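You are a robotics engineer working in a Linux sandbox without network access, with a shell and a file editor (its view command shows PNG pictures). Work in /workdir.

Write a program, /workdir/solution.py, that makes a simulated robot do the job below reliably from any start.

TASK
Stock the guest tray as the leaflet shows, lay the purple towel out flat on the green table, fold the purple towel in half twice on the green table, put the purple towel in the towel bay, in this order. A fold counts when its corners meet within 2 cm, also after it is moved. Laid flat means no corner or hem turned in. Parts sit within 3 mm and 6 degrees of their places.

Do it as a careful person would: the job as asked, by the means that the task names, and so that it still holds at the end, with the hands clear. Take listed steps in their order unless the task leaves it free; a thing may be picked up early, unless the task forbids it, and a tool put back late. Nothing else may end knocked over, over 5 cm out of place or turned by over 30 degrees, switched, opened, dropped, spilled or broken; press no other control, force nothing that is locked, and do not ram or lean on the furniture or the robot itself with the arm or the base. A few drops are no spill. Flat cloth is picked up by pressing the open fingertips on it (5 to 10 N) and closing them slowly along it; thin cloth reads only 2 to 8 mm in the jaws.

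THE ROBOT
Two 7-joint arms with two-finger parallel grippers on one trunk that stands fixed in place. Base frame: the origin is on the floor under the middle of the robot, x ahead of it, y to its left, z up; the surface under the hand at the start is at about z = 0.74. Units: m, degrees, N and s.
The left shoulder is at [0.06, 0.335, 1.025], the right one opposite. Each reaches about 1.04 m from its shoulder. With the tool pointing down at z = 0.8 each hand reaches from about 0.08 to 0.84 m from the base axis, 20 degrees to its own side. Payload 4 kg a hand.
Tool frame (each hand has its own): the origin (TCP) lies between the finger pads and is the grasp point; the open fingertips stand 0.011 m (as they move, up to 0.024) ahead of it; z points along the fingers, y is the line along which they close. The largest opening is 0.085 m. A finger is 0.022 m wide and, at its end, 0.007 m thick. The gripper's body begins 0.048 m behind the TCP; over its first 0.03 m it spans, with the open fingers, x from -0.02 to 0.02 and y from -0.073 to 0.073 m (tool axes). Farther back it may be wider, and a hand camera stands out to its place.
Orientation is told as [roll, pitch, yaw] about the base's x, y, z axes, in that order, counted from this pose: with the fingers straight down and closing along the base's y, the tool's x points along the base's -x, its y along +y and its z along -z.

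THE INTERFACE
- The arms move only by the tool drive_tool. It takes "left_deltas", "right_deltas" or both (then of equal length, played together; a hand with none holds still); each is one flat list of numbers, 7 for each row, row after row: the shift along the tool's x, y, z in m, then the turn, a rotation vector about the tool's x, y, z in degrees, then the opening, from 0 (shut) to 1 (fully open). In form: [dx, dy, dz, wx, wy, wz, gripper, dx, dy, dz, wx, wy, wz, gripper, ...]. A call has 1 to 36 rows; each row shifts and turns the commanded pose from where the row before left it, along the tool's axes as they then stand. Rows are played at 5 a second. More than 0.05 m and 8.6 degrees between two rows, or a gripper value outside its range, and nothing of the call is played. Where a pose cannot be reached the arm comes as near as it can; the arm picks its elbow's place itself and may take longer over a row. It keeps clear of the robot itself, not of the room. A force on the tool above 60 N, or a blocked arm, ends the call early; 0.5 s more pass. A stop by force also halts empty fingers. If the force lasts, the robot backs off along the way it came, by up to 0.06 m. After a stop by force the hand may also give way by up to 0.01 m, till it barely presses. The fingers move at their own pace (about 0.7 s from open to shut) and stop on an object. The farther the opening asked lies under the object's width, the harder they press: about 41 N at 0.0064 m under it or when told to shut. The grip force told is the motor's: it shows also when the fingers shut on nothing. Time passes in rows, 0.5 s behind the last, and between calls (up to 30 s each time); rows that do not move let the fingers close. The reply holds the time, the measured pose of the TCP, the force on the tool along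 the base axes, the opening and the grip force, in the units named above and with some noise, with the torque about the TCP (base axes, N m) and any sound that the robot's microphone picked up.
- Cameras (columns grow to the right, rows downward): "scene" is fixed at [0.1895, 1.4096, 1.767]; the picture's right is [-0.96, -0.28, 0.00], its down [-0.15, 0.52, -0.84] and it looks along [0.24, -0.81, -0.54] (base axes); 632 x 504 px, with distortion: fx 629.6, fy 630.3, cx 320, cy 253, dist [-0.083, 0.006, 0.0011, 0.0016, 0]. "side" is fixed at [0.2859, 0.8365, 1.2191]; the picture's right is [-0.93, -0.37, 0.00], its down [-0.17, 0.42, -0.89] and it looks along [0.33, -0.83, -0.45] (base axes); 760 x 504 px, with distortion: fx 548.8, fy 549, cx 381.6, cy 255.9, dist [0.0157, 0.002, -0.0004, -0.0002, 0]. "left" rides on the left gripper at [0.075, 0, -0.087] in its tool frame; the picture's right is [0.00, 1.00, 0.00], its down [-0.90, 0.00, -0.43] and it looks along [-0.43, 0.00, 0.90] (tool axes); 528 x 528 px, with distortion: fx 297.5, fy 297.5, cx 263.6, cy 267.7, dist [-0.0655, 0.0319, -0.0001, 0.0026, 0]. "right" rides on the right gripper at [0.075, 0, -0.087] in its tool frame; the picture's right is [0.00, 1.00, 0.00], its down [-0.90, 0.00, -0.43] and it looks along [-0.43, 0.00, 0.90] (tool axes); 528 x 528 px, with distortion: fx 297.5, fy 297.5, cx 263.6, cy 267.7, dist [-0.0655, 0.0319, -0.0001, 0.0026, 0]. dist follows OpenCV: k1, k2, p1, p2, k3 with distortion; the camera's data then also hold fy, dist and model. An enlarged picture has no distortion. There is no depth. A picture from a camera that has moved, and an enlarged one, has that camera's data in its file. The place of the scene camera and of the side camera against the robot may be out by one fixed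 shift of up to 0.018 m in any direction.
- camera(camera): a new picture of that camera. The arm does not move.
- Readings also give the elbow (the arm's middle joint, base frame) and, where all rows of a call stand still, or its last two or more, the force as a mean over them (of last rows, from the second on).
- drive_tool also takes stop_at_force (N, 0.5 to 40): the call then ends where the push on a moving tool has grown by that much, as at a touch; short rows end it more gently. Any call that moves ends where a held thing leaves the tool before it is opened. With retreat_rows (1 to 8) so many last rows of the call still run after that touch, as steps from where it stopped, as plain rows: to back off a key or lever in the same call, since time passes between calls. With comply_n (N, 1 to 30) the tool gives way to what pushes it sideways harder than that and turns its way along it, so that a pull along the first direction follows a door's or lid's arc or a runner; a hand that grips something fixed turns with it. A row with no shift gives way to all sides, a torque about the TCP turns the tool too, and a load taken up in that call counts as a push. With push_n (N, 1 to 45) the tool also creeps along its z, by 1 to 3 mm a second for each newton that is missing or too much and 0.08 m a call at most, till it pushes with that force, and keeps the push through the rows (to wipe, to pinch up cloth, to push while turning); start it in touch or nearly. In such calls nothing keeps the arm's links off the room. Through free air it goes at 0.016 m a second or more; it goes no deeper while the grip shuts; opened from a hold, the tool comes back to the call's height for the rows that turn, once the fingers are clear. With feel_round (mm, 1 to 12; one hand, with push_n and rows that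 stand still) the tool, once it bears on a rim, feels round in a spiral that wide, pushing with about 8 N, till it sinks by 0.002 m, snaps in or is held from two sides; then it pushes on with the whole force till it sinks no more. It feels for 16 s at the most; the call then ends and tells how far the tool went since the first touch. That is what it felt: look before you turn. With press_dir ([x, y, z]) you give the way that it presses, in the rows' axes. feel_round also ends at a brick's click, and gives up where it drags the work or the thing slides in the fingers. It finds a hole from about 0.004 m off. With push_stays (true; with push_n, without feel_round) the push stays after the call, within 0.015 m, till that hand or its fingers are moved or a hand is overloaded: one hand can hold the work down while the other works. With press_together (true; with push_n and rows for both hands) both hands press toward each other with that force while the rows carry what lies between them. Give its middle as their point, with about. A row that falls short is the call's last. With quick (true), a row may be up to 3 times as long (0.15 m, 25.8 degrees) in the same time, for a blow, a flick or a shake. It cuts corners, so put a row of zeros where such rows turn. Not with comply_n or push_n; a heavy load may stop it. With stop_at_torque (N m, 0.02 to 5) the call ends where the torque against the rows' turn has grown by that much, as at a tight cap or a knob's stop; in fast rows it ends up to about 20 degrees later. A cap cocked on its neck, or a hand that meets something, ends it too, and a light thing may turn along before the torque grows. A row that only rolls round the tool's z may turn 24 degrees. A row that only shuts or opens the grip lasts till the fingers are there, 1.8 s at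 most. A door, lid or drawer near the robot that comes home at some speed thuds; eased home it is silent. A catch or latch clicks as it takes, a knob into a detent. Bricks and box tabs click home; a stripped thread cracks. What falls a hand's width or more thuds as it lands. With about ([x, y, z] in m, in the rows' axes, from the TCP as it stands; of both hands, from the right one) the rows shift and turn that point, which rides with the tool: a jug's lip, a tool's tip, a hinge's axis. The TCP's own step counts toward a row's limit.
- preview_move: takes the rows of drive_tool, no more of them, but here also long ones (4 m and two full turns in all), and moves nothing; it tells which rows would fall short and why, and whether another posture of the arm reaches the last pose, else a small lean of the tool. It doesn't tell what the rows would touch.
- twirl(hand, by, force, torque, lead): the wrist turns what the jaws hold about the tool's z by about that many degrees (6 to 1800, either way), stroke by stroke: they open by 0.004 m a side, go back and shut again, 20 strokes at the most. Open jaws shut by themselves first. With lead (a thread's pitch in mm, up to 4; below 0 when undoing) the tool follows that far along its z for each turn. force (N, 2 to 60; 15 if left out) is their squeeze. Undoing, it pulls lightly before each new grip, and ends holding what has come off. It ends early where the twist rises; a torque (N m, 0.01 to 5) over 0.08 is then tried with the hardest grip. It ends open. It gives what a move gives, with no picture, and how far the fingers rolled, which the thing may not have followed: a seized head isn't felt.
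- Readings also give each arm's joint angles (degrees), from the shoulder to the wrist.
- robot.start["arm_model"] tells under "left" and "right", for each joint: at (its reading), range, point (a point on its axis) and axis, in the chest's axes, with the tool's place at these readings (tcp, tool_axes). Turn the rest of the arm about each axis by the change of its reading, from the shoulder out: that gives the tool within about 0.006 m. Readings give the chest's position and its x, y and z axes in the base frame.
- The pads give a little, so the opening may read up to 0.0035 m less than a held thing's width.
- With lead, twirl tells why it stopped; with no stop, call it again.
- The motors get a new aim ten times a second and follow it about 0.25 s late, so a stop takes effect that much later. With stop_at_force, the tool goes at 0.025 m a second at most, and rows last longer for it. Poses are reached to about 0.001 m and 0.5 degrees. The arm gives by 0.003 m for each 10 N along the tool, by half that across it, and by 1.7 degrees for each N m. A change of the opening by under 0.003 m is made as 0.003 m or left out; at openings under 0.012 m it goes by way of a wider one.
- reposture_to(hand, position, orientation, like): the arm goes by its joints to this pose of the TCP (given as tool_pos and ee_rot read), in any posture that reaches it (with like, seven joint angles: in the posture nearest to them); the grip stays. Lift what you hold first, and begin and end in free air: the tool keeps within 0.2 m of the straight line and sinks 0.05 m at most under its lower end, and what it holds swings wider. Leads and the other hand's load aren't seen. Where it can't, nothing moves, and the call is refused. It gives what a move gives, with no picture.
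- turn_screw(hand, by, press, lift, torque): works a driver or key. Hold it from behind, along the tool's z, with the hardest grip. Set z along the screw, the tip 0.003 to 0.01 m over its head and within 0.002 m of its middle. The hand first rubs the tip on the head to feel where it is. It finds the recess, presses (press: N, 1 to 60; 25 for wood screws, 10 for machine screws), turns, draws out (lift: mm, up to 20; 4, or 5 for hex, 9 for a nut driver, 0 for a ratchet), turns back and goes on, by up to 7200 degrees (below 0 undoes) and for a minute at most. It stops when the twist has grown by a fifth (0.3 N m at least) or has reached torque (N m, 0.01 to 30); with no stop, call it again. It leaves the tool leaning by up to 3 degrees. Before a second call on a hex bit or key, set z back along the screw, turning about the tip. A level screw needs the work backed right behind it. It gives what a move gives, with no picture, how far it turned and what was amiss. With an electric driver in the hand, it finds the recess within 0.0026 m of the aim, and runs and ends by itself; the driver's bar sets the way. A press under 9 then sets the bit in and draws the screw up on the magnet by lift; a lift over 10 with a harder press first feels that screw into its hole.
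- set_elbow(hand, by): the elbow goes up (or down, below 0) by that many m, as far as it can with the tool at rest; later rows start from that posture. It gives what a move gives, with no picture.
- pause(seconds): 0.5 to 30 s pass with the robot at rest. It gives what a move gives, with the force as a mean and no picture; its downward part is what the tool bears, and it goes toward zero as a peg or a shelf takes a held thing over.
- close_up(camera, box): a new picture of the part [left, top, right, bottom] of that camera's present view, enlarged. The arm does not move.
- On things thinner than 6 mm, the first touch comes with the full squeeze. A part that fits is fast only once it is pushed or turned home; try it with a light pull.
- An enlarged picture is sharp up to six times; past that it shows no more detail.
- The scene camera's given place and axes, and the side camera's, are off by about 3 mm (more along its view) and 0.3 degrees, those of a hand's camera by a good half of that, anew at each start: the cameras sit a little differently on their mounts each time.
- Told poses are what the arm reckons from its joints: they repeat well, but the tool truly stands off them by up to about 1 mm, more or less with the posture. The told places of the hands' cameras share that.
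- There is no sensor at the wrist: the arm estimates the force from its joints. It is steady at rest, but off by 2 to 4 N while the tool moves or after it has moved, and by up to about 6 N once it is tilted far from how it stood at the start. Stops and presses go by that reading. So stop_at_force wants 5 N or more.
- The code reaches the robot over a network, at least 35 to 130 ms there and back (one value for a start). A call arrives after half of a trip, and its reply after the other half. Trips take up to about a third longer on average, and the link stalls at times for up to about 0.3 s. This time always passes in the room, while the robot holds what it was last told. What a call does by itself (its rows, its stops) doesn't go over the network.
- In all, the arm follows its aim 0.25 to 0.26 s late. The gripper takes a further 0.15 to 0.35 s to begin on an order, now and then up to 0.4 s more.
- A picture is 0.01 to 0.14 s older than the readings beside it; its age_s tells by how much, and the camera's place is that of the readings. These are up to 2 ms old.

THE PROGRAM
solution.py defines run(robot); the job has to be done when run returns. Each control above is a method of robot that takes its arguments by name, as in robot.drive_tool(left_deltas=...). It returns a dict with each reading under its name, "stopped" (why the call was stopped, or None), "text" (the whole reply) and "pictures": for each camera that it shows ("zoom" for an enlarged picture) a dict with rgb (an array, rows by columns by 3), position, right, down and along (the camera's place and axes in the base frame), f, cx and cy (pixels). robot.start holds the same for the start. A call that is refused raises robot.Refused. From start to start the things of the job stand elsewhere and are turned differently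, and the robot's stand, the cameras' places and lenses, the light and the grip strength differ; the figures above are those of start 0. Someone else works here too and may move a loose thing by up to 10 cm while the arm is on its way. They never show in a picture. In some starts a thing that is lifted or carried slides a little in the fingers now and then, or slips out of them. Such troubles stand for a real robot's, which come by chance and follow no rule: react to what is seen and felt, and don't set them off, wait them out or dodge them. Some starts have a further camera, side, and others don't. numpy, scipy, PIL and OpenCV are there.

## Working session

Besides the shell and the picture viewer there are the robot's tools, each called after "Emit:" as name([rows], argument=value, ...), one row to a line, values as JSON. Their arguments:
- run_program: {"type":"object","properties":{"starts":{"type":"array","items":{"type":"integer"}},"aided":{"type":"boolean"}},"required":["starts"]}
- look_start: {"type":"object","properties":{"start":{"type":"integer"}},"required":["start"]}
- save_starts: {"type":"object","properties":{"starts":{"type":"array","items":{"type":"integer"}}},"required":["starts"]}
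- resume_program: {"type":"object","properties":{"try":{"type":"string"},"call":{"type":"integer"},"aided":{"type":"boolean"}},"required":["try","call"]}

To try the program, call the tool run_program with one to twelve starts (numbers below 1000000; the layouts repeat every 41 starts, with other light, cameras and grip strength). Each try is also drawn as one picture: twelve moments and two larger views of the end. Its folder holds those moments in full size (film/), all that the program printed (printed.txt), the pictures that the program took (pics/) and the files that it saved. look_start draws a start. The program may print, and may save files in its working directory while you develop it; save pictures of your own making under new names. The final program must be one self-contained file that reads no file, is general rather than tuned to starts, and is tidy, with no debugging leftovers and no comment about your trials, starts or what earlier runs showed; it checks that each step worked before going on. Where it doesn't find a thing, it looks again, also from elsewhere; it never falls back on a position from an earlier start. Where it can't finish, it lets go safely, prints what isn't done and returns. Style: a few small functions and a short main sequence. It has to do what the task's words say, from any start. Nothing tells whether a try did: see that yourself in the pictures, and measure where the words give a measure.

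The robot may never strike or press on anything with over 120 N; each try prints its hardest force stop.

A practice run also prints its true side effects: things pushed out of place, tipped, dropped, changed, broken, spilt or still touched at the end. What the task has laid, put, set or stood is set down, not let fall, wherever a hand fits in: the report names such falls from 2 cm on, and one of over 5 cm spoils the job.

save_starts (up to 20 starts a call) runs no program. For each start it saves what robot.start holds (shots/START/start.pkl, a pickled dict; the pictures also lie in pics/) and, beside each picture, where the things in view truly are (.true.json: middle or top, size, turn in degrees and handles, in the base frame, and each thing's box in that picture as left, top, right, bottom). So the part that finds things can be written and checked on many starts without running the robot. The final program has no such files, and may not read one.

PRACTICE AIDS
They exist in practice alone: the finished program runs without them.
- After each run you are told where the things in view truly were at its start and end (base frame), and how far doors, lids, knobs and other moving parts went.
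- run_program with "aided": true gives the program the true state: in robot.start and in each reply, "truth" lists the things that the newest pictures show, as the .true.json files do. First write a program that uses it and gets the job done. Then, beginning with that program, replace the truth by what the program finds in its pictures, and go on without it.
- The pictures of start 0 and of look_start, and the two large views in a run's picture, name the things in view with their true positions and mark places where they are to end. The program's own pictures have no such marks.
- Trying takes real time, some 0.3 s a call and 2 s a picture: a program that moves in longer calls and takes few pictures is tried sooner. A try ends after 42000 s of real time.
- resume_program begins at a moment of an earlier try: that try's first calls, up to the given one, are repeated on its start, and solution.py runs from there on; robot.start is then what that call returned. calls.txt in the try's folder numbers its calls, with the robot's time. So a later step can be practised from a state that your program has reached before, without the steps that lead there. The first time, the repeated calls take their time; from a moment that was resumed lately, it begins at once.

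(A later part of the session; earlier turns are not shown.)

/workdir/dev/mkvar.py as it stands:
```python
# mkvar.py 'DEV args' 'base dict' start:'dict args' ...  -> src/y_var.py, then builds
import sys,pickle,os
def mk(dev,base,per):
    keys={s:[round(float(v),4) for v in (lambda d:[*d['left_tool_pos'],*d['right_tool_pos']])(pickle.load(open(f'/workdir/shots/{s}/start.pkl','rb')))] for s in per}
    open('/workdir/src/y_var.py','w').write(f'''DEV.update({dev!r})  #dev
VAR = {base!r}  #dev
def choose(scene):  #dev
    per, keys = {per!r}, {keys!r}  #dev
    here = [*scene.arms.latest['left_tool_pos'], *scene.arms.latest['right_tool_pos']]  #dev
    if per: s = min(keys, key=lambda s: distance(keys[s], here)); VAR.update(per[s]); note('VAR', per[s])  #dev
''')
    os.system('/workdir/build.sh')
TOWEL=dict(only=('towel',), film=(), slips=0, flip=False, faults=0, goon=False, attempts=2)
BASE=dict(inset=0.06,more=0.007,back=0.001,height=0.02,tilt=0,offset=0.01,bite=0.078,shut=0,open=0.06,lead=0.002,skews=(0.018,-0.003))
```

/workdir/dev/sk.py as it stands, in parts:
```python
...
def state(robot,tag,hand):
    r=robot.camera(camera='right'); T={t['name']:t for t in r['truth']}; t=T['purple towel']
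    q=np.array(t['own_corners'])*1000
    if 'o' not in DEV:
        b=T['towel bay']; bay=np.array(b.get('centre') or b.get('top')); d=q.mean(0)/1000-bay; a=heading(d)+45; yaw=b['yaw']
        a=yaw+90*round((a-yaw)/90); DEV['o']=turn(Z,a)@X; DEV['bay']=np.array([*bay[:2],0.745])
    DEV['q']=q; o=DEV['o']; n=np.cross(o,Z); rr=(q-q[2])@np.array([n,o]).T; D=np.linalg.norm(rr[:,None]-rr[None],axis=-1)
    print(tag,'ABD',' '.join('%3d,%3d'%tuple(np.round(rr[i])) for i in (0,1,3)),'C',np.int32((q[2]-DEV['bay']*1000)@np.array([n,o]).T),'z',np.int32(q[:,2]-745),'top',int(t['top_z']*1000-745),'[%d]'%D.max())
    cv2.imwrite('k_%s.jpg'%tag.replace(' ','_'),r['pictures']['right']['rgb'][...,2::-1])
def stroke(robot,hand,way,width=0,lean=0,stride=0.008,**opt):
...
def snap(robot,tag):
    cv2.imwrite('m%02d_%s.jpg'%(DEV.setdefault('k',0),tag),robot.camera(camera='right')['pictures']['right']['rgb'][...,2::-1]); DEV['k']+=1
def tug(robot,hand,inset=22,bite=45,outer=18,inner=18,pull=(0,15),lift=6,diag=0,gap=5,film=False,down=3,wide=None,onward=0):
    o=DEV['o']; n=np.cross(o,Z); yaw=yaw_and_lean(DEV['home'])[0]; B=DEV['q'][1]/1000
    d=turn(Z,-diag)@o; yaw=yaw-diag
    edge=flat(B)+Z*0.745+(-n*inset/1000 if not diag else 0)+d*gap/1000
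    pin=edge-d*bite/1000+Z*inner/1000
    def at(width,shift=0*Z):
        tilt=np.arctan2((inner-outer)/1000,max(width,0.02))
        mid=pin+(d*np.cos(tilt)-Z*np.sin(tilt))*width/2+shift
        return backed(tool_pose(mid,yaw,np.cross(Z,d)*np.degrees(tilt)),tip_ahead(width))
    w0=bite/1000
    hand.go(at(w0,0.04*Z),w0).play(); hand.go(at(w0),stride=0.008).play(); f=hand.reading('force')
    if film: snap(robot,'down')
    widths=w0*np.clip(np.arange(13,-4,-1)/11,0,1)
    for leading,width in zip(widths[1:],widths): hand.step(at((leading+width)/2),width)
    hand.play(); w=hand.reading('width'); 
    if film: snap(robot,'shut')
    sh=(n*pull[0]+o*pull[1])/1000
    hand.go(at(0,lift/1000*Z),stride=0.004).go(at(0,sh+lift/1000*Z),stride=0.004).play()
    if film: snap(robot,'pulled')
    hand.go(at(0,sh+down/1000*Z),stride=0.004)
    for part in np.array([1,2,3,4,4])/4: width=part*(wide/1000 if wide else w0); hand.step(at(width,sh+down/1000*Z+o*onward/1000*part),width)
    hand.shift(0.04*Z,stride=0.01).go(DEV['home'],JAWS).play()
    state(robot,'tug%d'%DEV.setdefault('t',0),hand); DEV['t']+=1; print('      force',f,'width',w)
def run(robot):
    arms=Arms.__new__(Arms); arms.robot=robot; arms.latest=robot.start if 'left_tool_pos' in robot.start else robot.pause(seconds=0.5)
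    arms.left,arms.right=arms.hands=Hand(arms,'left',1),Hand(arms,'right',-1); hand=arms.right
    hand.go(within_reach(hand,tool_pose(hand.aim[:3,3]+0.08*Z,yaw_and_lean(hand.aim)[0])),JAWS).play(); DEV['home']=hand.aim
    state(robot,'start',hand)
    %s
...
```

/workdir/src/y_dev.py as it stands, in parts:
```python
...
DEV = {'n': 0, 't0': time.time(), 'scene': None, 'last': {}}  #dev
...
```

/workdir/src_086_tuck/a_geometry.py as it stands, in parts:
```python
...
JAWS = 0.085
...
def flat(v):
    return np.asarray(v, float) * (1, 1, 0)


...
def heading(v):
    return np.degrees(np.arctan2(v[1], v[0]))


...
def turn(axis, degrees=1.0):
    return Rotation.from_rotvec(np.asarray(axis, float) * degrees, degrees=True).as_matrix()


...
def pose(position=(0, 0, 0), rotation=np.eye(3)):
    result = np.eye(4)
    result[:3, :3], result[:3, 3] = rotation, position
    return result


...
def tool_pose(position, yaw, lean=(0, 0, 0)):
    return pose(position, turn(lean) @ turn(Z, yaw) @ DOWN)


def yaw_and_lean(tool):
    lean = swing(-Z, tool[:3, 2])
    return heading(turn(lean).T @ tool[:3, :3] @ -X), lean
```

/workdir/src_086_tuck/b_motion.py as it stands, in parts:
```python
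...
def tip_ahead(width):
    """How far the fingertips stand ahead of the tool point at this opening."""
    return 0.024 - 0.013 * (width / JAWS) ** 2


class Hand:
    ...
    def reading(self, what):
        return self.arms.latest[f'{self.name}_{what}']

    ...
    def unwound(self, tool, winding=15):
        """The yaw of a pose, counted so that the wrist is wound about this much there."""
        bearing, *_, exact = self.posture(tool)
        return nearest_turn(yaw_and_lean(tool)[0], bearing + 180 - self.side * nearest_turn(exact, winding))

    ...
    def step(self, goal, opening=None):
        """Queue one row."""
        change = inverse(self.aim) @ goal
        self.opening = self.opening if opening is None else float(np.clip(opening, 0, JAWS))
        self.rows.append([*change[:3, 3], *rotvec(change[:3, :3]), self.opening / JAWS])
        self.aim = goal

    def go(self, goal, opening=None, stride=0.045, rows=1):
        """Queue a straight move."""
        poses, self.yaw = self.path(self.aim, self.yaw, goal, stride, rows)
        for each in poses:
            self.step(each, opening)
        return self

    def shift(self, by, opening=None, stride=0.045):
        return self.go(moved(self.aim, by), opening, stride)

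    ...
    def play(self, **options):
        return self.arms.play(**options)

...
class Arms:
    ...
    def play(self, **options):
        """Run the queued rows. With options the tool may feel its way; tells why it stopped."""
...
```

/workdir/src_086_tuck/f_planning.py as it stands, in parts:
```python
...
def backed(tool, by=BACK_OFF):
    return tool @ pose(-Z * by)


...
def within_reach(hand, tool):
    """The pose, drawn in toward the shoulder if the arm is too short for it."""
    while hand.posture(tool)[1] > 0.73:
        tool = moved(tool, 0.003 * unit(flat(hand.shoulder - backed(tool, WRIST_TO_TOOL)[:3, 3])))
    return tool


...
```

View /workdir/view/c.png

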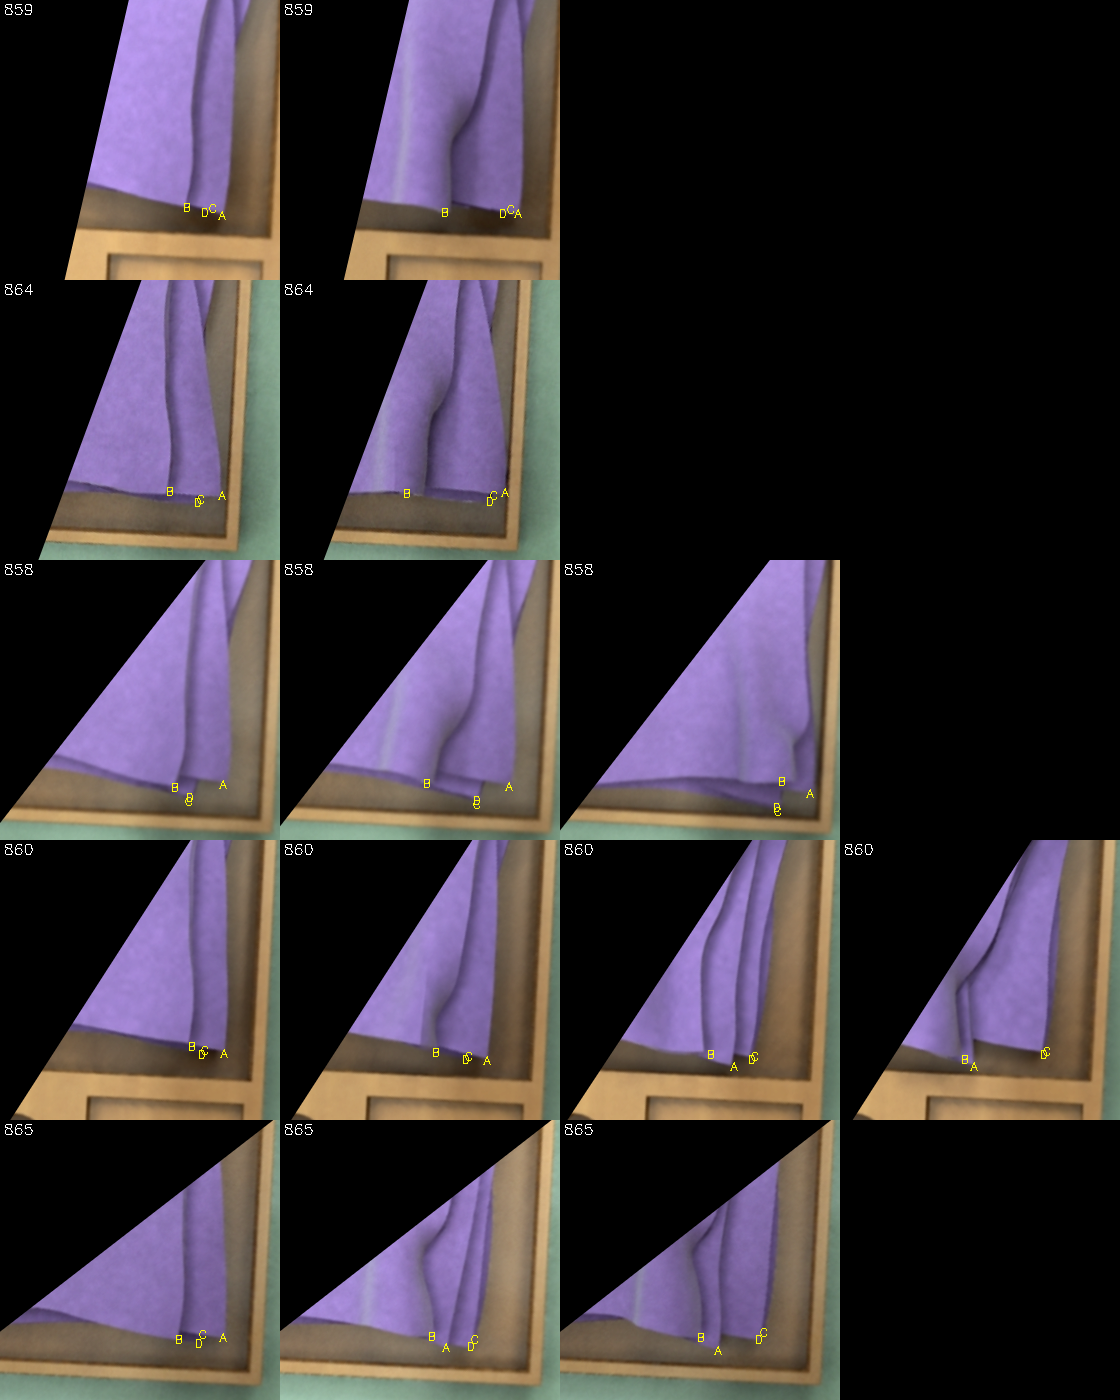

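```bash
cd /workdir && for d in runs/092_*; do echo $d $(grep -h "CORNERS" $d/log.txt | head -1 | cut -c1-14); done; grep -n "camera" runs/092_start859/calls.txt | tail -4; tail -12 runs/092_start859/calls.txt | cut -c1-120; cat runs/091*/printed.txt | head -20
```

```text
runs/092_start854 [75 172 650] C
runs/092_start855 [92 207 1177]
runs/092_start856 [68 164 582] C
runs/092_start857 [93 207 743] C
runs/092_start858 [75 166 638] C
runs/092_start859 [68 156 584] C
runs/092_start860 [68 145 552] C
runs/092_start861 [69 145 519] C
runs/092_start862 [66 149 568] C
runs/092_start863 [78 184 668] C
runs/092_start864 [75 180 662] C
runs/092_start865 [69 142 494] C
58:58 124.8 s camera
66:66 151.8 s camera
68:68 155.8 s camera
74:74 172.1 s camera
66 151.8 s camera
67 155.6 s drive_tool
68 155.8 s camera
69 158.8 s drive_tool
70 160.1 s drive_tool
71 163.9 s drive_tool
72 169.0 s drive_tool
73 172.0 s drive_tool
74 172.1 s camera
75 173.0 s drive_tool
76 174.2 s drive_tool
77 176.4 s drive_tool
start ABD  -3, 14  -1, -8   0,  0 C [85 80] z [10 23  3  9] top 50 [22]
tug0 ABD  -2, 14  -3, 13   1, -1 C [84 79] z [ 9 18  3  9] top 50 [15]
      force [-1.0, -0.6, 1.9] width 0.0043
tug1 ABD  -6, 27  -8, 27  -1,  0 C [88 68] z [ 3 13  3  9] top 49 [28]
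      force [-0.4, 0.0, 2.1] width 0.0049
```

```bash
cd /workdir/dev && python3 - <<'EOF'
s=open('sk.py').read()
s=s.replace("def run(robot):",'''def spatula(robot,hand,inset=20,lean=35,width=30,press=0,depth=14,pull=None,film=False,start=8,lift=3):
    o=DEV['o']; n=np.cross(o,Z); yaw=yaw_and_lean(DEV['home'])[0]; q=DEV['q']/1000; B=q[1]
    yaw=min((heading(o)+90,heading(o)-90),key=lambda y: abs(hand.unwound(tool_pose(B,y))-hand.yaw))
    if pull is None: pull=max((q[[0,2,3]]-B)@o)*1000-4
    edge=flat(B)+Z*(0.745+0.017-press/1000)-n*inset/1000
    R=tool_pose(0*Z,yaw,np.cross(Z,o)*lean)[:3,:3]; side=R[:,1]*np.sign(R[:,1]@o)
    def at(w,out,up=0):
        w=w/1000; tip=edge+o*out/1000+Z*up/1000
        return backed(pose(tip-side*(w/2+0.007),R),tip_ahead(w))
    hand.go(at(width,start+6,40),width/1000).play(); hand.go(at(width,start+6),stride=0.008).play(); f=hand.reading('force')
    if film: snap(robot,'down')
    hand.go(at(width,6-depth),stride=0.003).play(); g=hand.reading('force')
    if film: snap(robot,'under')
    widths=width*np.clip(np.arange(9,-4,-1)/7,0,1)
    for leading,w in zip(widths[1:],widths): hand.step(at((leading+w)/2,6-depth,lift),w/1000)
    hand.play(); w=hand.reading('width')
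    if film: snap(robot,'shut')
    hand.go(at(0,6-depth+pull,lift),stride=0.004).play()
    if film: snap(robot,'pulled')
    for part in np.array([1,2,3,3])/3: hand.step(at(part*20,6-depth+pull,lift),part*0.02)
    hand.go(at(20,6+pull+8,lift+3),stride=0.005)
    hand.shift(0.04*Z,stride=0.01).go(DEV['home'],JAWS).play()
    state(robot,'spat%d'%DEV.setdefault('t',0),hand); DEV['t']+=1; print('      force',f,g,'width',w,'pull',round(pull))
def run(robot):''')
s=s.replace("""    d=turn(Z,-diag)@o; yaw=yaw-diag
""","""    yaw=min((heading(o)+90,heading(o)-90),key=lambda y: abs(hand.unwound(tool_pose(B,y))-hand.yaw))
    if pull is None: pull=(0,max((DEV['q'][[0,2,3]]/1000-B)@o)*1000-1)
    d=turn(Z,-diag)@o; yaw=yaw-diag
""")
s=s.replace("    hand.go(within_reach(hand,tool_pose(hand.aim[:3,3]+0.08*Z,yaw_and_lean(hand.aim)[0])),JAWS).play(); DEV['home']=hand.aim","    DEV['home']=hand.aim")
s=s.replace("    cv2.imwrite('k_%s.jpg'%tag.replace(' ','_'),r['pictures']['right']['rgb'][...,2::-1])","    cv2.imwrite('m%02d_%s.jpg'%(DEV.setdefault('k',0),tag[:6]),r['pictures']['right']['rgb'][...,2::-1]); DEV['k']+=1")
open('sk.py','w').write(s)
EOF
python3 sk.py "tug(robot,hand,inset=20,bite=46,outer=22,inner=22,pull=None,lift=16,gap=4,down=16,wide=56,onward=0,film=True)"
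cat > mv.py <<'EOF'
import sys,glob,cv2,numpy as np
rows=[]
for d in sys.argv[1:]:
    for dd in sorted(glob.glob(f'/workdir/runs/{d}_*')):
        ims=[cv2.resize(cv2.imread(f)[60:460,64:464],(250,250),interpolation=cv2.INTER_AREA) for f in sorted(glob.glob(dd+'/m*.jpg'))[:6]]
        if ims: rows.append(np.hstack(ims+[ims[0]*0]*(6-len(ims))))
        print(dd[14:]); print(open(dd+'/printed.txt').read().rstrip())
cv2.imwrite('/workdir/view/m.png',np.vstack(rows))
EOF
```

```text
2237 solution.py
```

Emit:
resume_program(try="092_start859", call=68, aided=true)

```text
start 859: the program ran to its end; ended at 172 s after 10 calls; force stops 0; side effects: none; picture: runs/093_start859/film.png
truly, at the start (base frame, m): guest tray middle [0.629, -0.362, 0.753], turned 89.0 degrees; green rinsing cup middle [0.456, 0.401, 0.784], turned -92.0 degrees; green cup lid middle [0.298, 0.457, 0.76], turned 54.0 degrees; shampoo bottle middle [0.532, 0.283, 0.79], turned -92.0 degrees; body wash bottle middle [0.462, 0.285, 0.79], turned -92.0 degrees; white soap dish middle [0.272, 0.253, 0.756], turned 164.0 degrees; yellow soap bar middle [0.383, 0.303, 0.759], turned -92.0 degrees; toothbrush box middle [0.541, 0.418, 0.827], turned -92.0 degrees; toothbrush box middle [0.539, 0.358, 0.827], turned -92.0 degrees; purple towel middle [0.508, 0.013, 0.754], its own corners [[0.625, 0.146, 0.743], [0.376, 0.174, 0.744], [0.403, -0.117, 0.743], [0.604, -0.152, 0.758]], 62% lying open; green table top [0.62, 0.0, 0.74], turned -90.0 degrees; towel bay top [0.699, -0.363, 0.745], turned 89.0 degrees; grey parts board middle [0.419, 0.347, 0.753], turned -92.0 degrees; leaflet middle [0.797, 0.041, 0.873], turned -80.0 degrees
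truly, at the end (base frame, m): guest tray middle [0.629, -0.362, 0.753], turned 89.0 degrees; green rinsing cup middle [0.456, 0.401, 0.784], turned -92.0 degrees; green cup lid middle [0.298, 0.457, 0.76], turned 54.0 degrees; shampoo bottle middle [0.532, 0.283, 0.79], turned -92.0 degrees; body wash bottle middle [0.462, 0.285, 0.79], turned -92.0 degrees; white soap dish middle [0.272, 0.253, 0.756], turned 164.0 degrees; yellow soap bar middle [0.383, 0.303, 0.759], turned -92.0 degrees; toothbrush box middle [0.541, 0.418, 0.827], turned -92.0 degrees; toothbrush box middle [0.539, 0.358, 0.827], turned -92.0 degrees; purple towel middle [0.696, -0.366, 0.757], its own corners [[0.611, -0.438, 0.757], [0.61, -0.424, 0.769], [0.612, -0.433, 0.748], [0.611, -0.429, 0.753]], 26% lying open; green table top [0.62, 0.0, 0.74], turned -90.0 degrees; towel bay top [0.699, -0.363, 0.745], turned 89.0 degrees; grey parts board middle [0.419, 0.347, 0.753], turned -92.0 degrees
start ABD   3,  5   0,-13   2, -4 C [84 70] z [12 21  3  8] top 38 [18]
tug0 ABD   1,  5   2, -9   1, -4 C [85 71] z [12 24  3  8] top 36 [14]
      force [0.5, 0.6, 2.1] width 0.006
```

Emit:
resume_program(try="092_start864", call=75, aided=true)

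```text
start 864: the program ran to its end; ended at 196 s after 10 calls; force stops 0; side effects: none; picture: runs/094_start864/film.png
truly, at the start (base frame, m): guest tray middle [0.574, -0.545, 0.753], turned -109.0 degrees; green rinsing cup middle [0.505, 0.255, 0.784], turned -90.0 degrees; green cup lid middle [0.304, 0.27, 0.758], turned 15.0 degrees; shampoo bottle middle [0.585, 0.14, 0.79], turned -90.0 degrees; body wash bottle middle [0.515, 0.14, 0.79], turned -90.0 degrees; white soap dish middle [0.3, 0.095, 0.754], turned 1.0 degrees; yellow soap bar middle [0.435, 0.155, 0.759], turned -90.0 degrees; toothbrush box middle [0.59, 0.275, 0.827], turned -90.0 degrees; toothbrush box middle [0.59, 0.215, 0.827], turned -90.0 degrees; purple towel middle [0.488, -0.156, 0.754], its own corners [[0.626, -0.046, 0.743], [0.385, 0.024, 0.744], [0.362, -0.267, 0.743], [0.555, -0.336, 0.758]], 62% lying open; green table top [0.67, -0.15, 0.74], turned -90.0 degrees; towel bay top [0.507, -0.522, 0.745], turned -109.0 degrees; grey parts board middle [0.47, 0.2, 0.753], turned -90.0 degrees
truly, at the end (base frame, m): guest tray middle [0.574, -0.545, 0.753], turned -109.0 degrees; green rinsing cup middle [0.505, 0.255, 0.784], turned -90.0 degrees; green cup lid middle [0.304, 0.27, 0.758], turned 15.0 degrees; shampoo bottle middle [0.585, 0.14, 0.79], turned -90.0 degrees; body wash bottle middle [0.515, 0.14, 0.79], turned -90.0 degrees; white soap dish middle [0.3, 0.095, 0.754], turned 1.0 degrees; yellow soap bar middle [0.435, 0.155, 0.759], turned -90.0 degrees; toothbrush box middle [0.59, 0.275, 0.827], turned -90.0 degrees; toothbrush box middle [0.59, 0.215, 0.827], turned -90.0 degrees; purple towel middle [0.501, -0.526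, 0.757], its own corners [[0.401, -0.579, 0.757], [0.405, -0.566, 0.765], [0.403, -0.569, 0.748], [0.402, -0.566, 0.754]], 27% lying open; green table top [0.67, -0.15, 0.74], turned -90.0 degrees; towel bay top [0.507, -0.522, 0.745], turned -109.0 degrees; grey parts board middle [0.47, 0.2, 0.753], turned -90.0 degrees
start ABD  -3, 11  -3,-16   2, -2 C [81 83] z [11 21  3  9] top 34 [26]
tug0 ABD  -1, 10  -1, -3   2, -3 C [83 78] z [12 20  3  9] top 33 [13]
      force [-1.0, -0.6, 0.6] width 0.0044
```

Emit:
resume_program(try="092_start865", call=69, aided=true)

```text
start 865: the program ran to its end; ended at 157 s after 10 calls; force stops 0; side effects: none; picture: runs/095_start865/film.png
truly, at the start (base frame, m): guest tray middle [0.621, -0.445, 0.753], turned -69.0 degrees; green rinsing cup middle [0.562, 0.339, 0.784], turned -90.0 degrees; green cup lid middle [0.472, 0.338, 0.761], turned -90.0 degrees; shampoo bottle middle [0.642, 0.224, 0.79], turned -90.0 degrees; body wash bottle middle [0.572, 0.224, 0.79], turned -90.0 degrees; white soap dish middle [0.364, 0.195, 0.754], turned -160.0 degrees; yellow soap bar middle [0.492, 0.238, 0.759], turned -90.0 degrees; toothbrush box middle [0.647, 0.359, 0.827], turned -90.0 degrees; toothbrush box middle [0.647, 0.299, 0.827], turned -90.0 degrees; purple towel middle [0.604, -0.063, 0.754], its own corners [[0.746, 0.042, 0.743], [0.507, 0.121, 0.744], [0.474, -0.17, 0.743], [0.664, -0.246, 0.758]], 63% lying open; green table top [0.72, -0.05, 0.74], turned -90.0 degrees; towel bay top [0.556, -0.47, 0.745], turned -69.0 degrees; grey parts board middle [0.527, 0.283, 0.753], turned -90.0 degrees
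truly, at the end (base frame, m): guest tray middle [0.621, -0.445, 0.753], turned -69.0 degrees; green rinsing cup middle [0.562, 0.339, 0.784], turned -90.0 degrees; green cup lid middle [0.472, 0.338, 0.761], turned -90.0 degrees; shampoo bottle middle [0.642, 0.224, 0.79], turned -90.0 degrees; body wash bottle middle [0.572, 0.224, 0.79], turned -90.0 degrees; white soap dish middle [0.364, 0.195, 0.754], turned -160.0 degrees; yellow soap bar middle [0.492, 0.238, 0.759], turned -90.0 degrees; toothbrush box middle [0.647, 0.359, 0.827], turned -90.0 degrees; toothbrush box middle [0.647, 0.299, 0.827], turned -90.0 degrees; purple towel middle [0.552, -0.476, 0.758], its own corners [[0.508, -0.579, 0.756], [0.505, -0.572, 0.767], [0.504, -0.569, 0.748], [0.5, -0.569, 0.754]], 27% lying open; green table top [0.72, -0.05, 0.74], turned -90.0 degrees; towel bay top [0.556, -0.47, 0.745], turned -69.0 degrees; grey parts board middle [0.527, 0.283, 0.753], turned -90.0 degrees
truly, parts that move: brown carton back bottom flap turns from 90 (shut) to 0 (open) degrees: 0 at the start, 0 to 0 on the way, 0 at the end; brown carton right bottom flap turns from 90 (shut) to 0 (open) degrees: -0 at the start, -0 to -0 on the way, -0 at the end; brown carton front bottom flap turns from 90 (shut) to 0 (open) degrees: 0 at the start, 0 to 0 on the way, 0 at the end; brown carton left bottom flap turns from 90 (shut) to 0 (open) degrees: 0 at the start, 0 to 0 on the way, 0 at the end
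start ABD   1, 10   3,-12   5, -2 C [82 74] z [10 21  3  9] top 33 [22]
tug0 ABD   0, 11   0,  3   4, -1 C [84 73] z [11 22  3  9] top 33 [12]
      force [1.9, -0.8, 1.1] width 0.0052
```

```bash
cd /workdir; python3 dev/tx.py 082 083 084 085 086 087 | cut -c1-150
```

```text
082_658 d2 T2 l1  AB,DC   0,  8  -1, -4 | aim  -5,  9 | ABD   0,  8  -1,  0   1, -4 zB 20 [12 12] 
083_557 d2 T0 l1  AB,DC   0, 13   0, -5 | aim  -2,  8 | ABD   3, 11   4,  2   4, -5 zB 20 [16 16] | bay   5,  3   4, -6   4, -3 zB 20 [ 9  9] 
083_573 d1 T0 r1  AB,DC   0, 11  -9, -4 | aim  -7,  7 | ABD  -2, 10  -9, 10  -4, -4 zB 21 [14 14] | bay  -5,  9  -8,  8  -8,  7 zB 21 [11 11] 
083_580 d3 T0 l1  AB,DC   5, 12   1, -2 | aim  -8,  8 | ABD   1, 12  -7,  5   4, -1 zB 24 [13 13] | bay  -2, 16 -11,  8   1,  7 zB 23 [13 16] 
083_584 d2 T0 r1  AB,DC  -2, 13   0,-10 | aim  -3,  3 | ABD   4, -1  -2,  0   3,-10 zB 23 [10 11] | bay  -1,  3  -1, -3   1,  0 zB 21 [ 6  6] 
083_592 d2 T4 l1  AB,DC -28, -3  -3, -6 | aim   1,  4 | ABD -21, 15  -3, -2  -1, -7 zB 22 [29 29] | bay  -8, 10   5,-17   3,-10 zB 18 [30 30] 
083_616 d2 T0 l1  AB,DC  -1, 10  -3, -6 | aim  -4,  7 | ABD   1,  7  -4,  0   1, -6 zB 26 [13 13] | bay  -1,  8  -5, -3  -3,  2 zB 27 [11 11] 
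083_617 d1 T1 l1  AB,DC  -2, 10  -4,  0 | aim  -5, 13 | ABD -11, 11  -6,  4  -1,  1 zB 21 [14 15] | bay  -8,  9  -8,  4  -4,  9 zB 21 [ 9 11] 
083_658 d0 T12 
084_658 d2 T3 l1  AB,DC  -3,  8   5, -5 | aim   0,  7 | ABD   4, 12   1, -1   7, -4 zB 21 [16 16] | bay   2,  9   3,-13   5, -2 zB 20 [22 22] 
084_700 d2 T0 l1  AB,DC   0, 13   0, -6 | aim  -4,  4 | ABD   1, -2  -5, -6   3, -7 zB 24 [ 7  8] | bay   2,  1  -1, -4   1,  3 zB 22 [ 5  8] 
084_704 d1 T1 r1  AB,DC  -1,  8   0, -1 | aim  -3,  9 | ABD   2, 12  -5,  9   3, -1 zB 22 [13 13] | bay   3,  6  -1,  2   2,  6 zB 20 [ 6  6] 
084_708 d2 T0 l1  AB,DC   1, 12   3, -5 | aim  -3,  8 | ABD   2,  9   0,  0   5, -5 zB 21 [14 14] | bay   2,  9   0, -5   3,  1 zB 21 [13 13] 
084_710 d1 T0 l1  AB,DC  -2, 15   0, -2 | aim  -2,  8 | ABD  -3,  4  -2,  1   2, -2 zB 21 [ 7  7] | bay  -5,  7   6,  2  -3,  9 zB 19 [12 12] 
084_717 d2 T2 l1  AB,DC   1, 10   1, -4 | aim  -7,  9 | ABD   1,  2  -3, -6   3, -3 zB 21 [ 8  8] | bay   2,  5  -3, -2   0,  9 zB 20 [ 9 11] 
084_720 d3 T1 l1  AB,DC   4, 15  -2, -2 | aim  -7, 10 | ABD   2, 10  -3,  4   1, -2 zB 24 [12 12] | bay   4, 11  -5,  3   0,  7 zB 25 [12 12] 
084_723 d2 T0 r1  AB,DC   2, 12   3, -6 | aim  -4,  4 | ABD   2, 10  -3,  4   6, -6 zB 25 [16 16] | bay   2,  7  -7,  4   2,  5 zB 24 [ 9  9] 
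084_725 d1 T0 l1  AB,DC   0, 13   0, -1 | aim  -6, 11 | ABD   2,  6  -2,  5   3,  0 zB 22 [ 6  7] | bay   2,  5  -1,  3   0,  5 zB 21 [ 5  5] 
084_727 d0 T13 
084_731 d2 T0 l1  AB,DC  -1,  9   0, -7 | aim  -3,  6 | ABD  -1,  7  -6,  2   2, -7 zB 23 [14 14] | bay  -5,  5 -12,  5  -1, -4 zB 23 [13 15] 
084_735 d2 T0 l1  AB,DC   0,  8   3, -3 | aim  -2,  7 | ABD   2, 11   0, -1   5, -3 zB 24 [14 14] | bay   1,  9   3,-13   4, -1 zB 22 [21 21] 
085_740 d2 T0 l1  AB,DC   3,  4  -1, -1 | aim  -7,  6 | ABD   2, 13  -3, -2   0, -1 zB 21 [15 15] | bay   3, 13  -2, -5  -1,  6 zB 21 [19 19] 
085_743 d1 T1 l1  AB,DC  -3,  2   1, -4 | aim  -1,  9 | ABD  -1, 18   1, -4   3, -3 zB 22 [22 22] | bay  14, 10  13,-10  18, -9 zB 23 [20 20] 
085_746 d1 T0 l1  AB,DC   4,  3  -1, -2 | aim  -8,  9 | ABD   0, 12 -11,  3   2, -1 zB 23 [14 14] | bay   0, 12 -11,  6   2,  7 zB 22 [12 12] 
085_749 d2 T1 l1  AB,DC  -1,  0  -3, -1 | aim  -3,  6 | ABD -10, 12  -1, -6   1, -1 zB 25 [20 20] | bay -11, 14  -6, -5  -1,  8 zB 24 [19 19] 
085_753 d2 T1 r1  AB,DC   4,  3   2, -1 | aim  -5, 12 | ABD   3, 17  -3,  5   3, -1 zB 20 [18 18] | bay  -1, 24   1, -1   0,  8 zB 21 [25 25] 
085_756 d2 T2 l1  AB,DC  -4,  3   1, -5 | aim   1,  5 | ABD  -1, 14   3, -8   4, -5 zB 26 [22 22] 
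085_759 d2 T0 l1  AB,DC  -2,  1  -6, -5 | aim  -4,  5 | ABD   3, 12   0, -3  -3, -4 zB 20 [17 17] | bay   2, 17   3, -6  -4,  3 zB 20 [22 22] 
085_762 d2 T1 l1  AB,DC   4,  5  -5, -2 | aim  -9,  8 | ABD  -2, 18  -4,  5   0, -2 zB 21 [20 20] | bay  -2, 29   4,  5  -2, 16 zB 19 [24 29] 
085_765 d2 T0 r1  AB,DC   3,  2   0, -3 | aim  -5, 10 | ABD -10, 21  -8,  8   3, -3 zB 23 [27 27] | bay  -8, 21 -12,  3   0,  1 zB 22 [21 22] 
085_768 d2 T0 l1  AB,DC   4,  0   3, -2 | aim  -4, 10 | ABD   1, 23  -2,  9   6, -1 zB 21 [24 24] | bay  -2, 47   6, 19   3, 24 zB 17 [28 46] 
085_773 d2 T1 r1  AB,DC   3,  1  -2,  0 | aim  -5,  7 | ABD  -1, 21  -5,  7   1,  0 zB 23 [21 21] | bay   0, 25  -2,  5   2,  9 zB 23 [20 25] 
085_778 d1 T1 r1  AB,DC   1, -3   1, -3 | aim  -4,  8 | ABD  -3, 20  -4, -2   3, -1 zB 22 [22 22] | bay  -4, 14  -5, -8   2, -3 zB 22 [21 21] 
086_781 d2 T0 l1  AB,DC   5,  3   0,  1 | aim  -6, 11 | ABD   4, 16   0,  5   2,  2 zB 21 [14 16] | bay   5,  9   1, -7   2,  8 zB 21 [16 16] 
086_784 d1 T0 l1  AB,DC   1,  2   6, -1 | aim   0, 11 | ABD   4, 16   5, -4   9, -1 zB 22 [20 20] | bay   9,  9   9,-14   8,  0 zB 21 [23 23] 
086_787 d1 T0 l1  AB,DC   3,  8   2, -2 | aim  -4, 12 | ABD   3, 11  -4,  1   5, -2 zB 22 [13 13] | bay   3,  4   1,-15   3, -2 zB 22 [19 19] 
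086_790 d2 T2 l1  AB,DC   6,  3   2,  0 | aim  -4, 10 | ABD  -4, 39  -3, -2   4,  1 zB 24 [41 41] 
086_794 d3 T1 r1  AB,DC   8,  2   2,  0 | aim  -7,  9 | ABD   4, 15  -5, -1   5,  1 zB 26 [18 18] | bay  12,  6   6,-16  10,  1 zB 25 [23 23] 
086_797 d2 T0 l1  AB,DC   6,  4  -4, -4 | aim -10, 10 | ABD  -8, 14 -10, -1  -1, -4 zB 25 [19 19] | bay  -4, 12 -10, -8  -2,  9 zB 25 [21 21] 
086_800 d1 T0 l1  AB,DC  -4,  1  -4,  2 | aim  -3, 15 | ABD  -3, 19   1, -1  -2,  3 zB 21 [20 20] | bay  -2, 16   7, -9  -2,  5 zB 21 [26 26] 
086_803 d3 T0 l1  AB,DC  12,  5   5,  1 | aim  -5, 11 | ABD   8, 17  -2,  0   7,  1 zB 25 [19 19] | bay  15, 16   8, -4  14,  9 zB 24 [20 21] 
086_806 d2 T0 r1  AB,DC   0,  1   0, -6 | aim  -5,  9 | ABD  -6, 17  -4, -4   2, -6 zB 23 [24 24] | bay   9, 39  15, 10  14, 16 zB 20 [29 40] 
086_809 d2 T0 l1  AB,DC   4, -1   2, -7 | aim  -8,  4 | ABD  10,-27  -6,-57   3, -6 zB 42 [57 57] | bay  -5, 43  -4,  0   2, -5 zB 19 [48 48] 
087_812 d2 T0 r1  AB,DC  -3, 12   0, -4 | aim  -4,  8 | ABD  -3, 14   0,  7   2, -4 zB 19 [18 18] | bay   1, 28   6, 18   2, 12 zB 15 [18 27] 
087_815 d1 T1 r1  AB,DC  -5, 17  -3, -9 | aim  -4,  8 | ABD   0,  2  -3,  6   0, -8 zB 21 [10 14] | bay  -5, -4  -5, -2  -5, -7 zB 20 [ 8  8] 
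087_818 d1 T0 r1  AB,DC  -7, 13  -7, -4 | aim   0, 12 | ABD  -4, 14  -3, 10  -4, -3 zB 20 [17 17] | bay  -5,  9  -5,  8  -8, -2 zB 20 [11 11] 
087_821 d1 T0 l1  AB,DC  -2, 14  -7, -1 | aim  -7, 12 | ABD  -1,  4  -6,  1  -4,  0 zB 21 [ 6  6] | bay  -2,  4 -10,  2  -8,  6 zB 20 [10 10] 
087_824 d1 T0 l1  AB,DC   2, 15   0, -4 | aim  -7, 10 | ABD   0,  2  -4,  0   4, -4 zB 22 [ 7  8] | bay   0, -4  -3, -5   2, -4 zB 20 [ 6  6] 
087_827 d1 T4 r1  AB,DC   0, 17   4, -5 | aim  -1, 10 | ABD   7,  3   2,  4   7, -4 zB 21 [ 8  9] | bay   6,  4   5,  0   6,  3 zB 21 [ 6  7] 
087_831 d2 T0 l1  AB,DC -10, 15  -6,-11 | aim  -3,  7 | ABD  -5,  4  -3,  2  -2,-11 zB 23 [15 15] | bay  -9,  0  -3, -4  -5, -5 zB 21 [ 7  9] 
087_835 d2 T0 r1  AB,DC   3, 18  -5, -4 | aim  -8, 10 | ABD   1,  5  -5,  7  -1, -3 zB 23 [ 8 10] | bay  -4,  4  -3, -4  -7,  5 zB 33 [ 8  8] 
087_840 d2 T2 l1  AB,DC  -2,  7   2, -3 | aim  -4,  9 | ABD  -1, 15   0,  0   3, -2 zB 24 [17 17] | bay  -3, 15  -2, -8   0,  0 zB 23 [22 22] 
087_844 d2 T1 l1  AB,DC   2, 14   1, -8 | aim  -5,  6 | ABD   0,  3  -6,  0   3, -9 zB 24 [12 12] | bay   2,  2  -2, -3   4, -3 zB 24 [ 6  6] 
087_850 d2 T1 l1  AB,DC  -2, 13  -1, -7 | aim  -4,  3 | ABD   2,  4  -5,  2   2, -8 zB 24 [12 12] | bay   0,  4  -2, -2   1,  0 zB 23 [ 6  6] 
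087_853 d2 T0 r1  AB,DC   0, 14   5, -6 | aim  -2,  7 | ABD   5, 12  -1,  7   7, -5 zB 22 [17 17] | bay   2, 12   1,  1   6, -3 zB 23 [16 16] 
```

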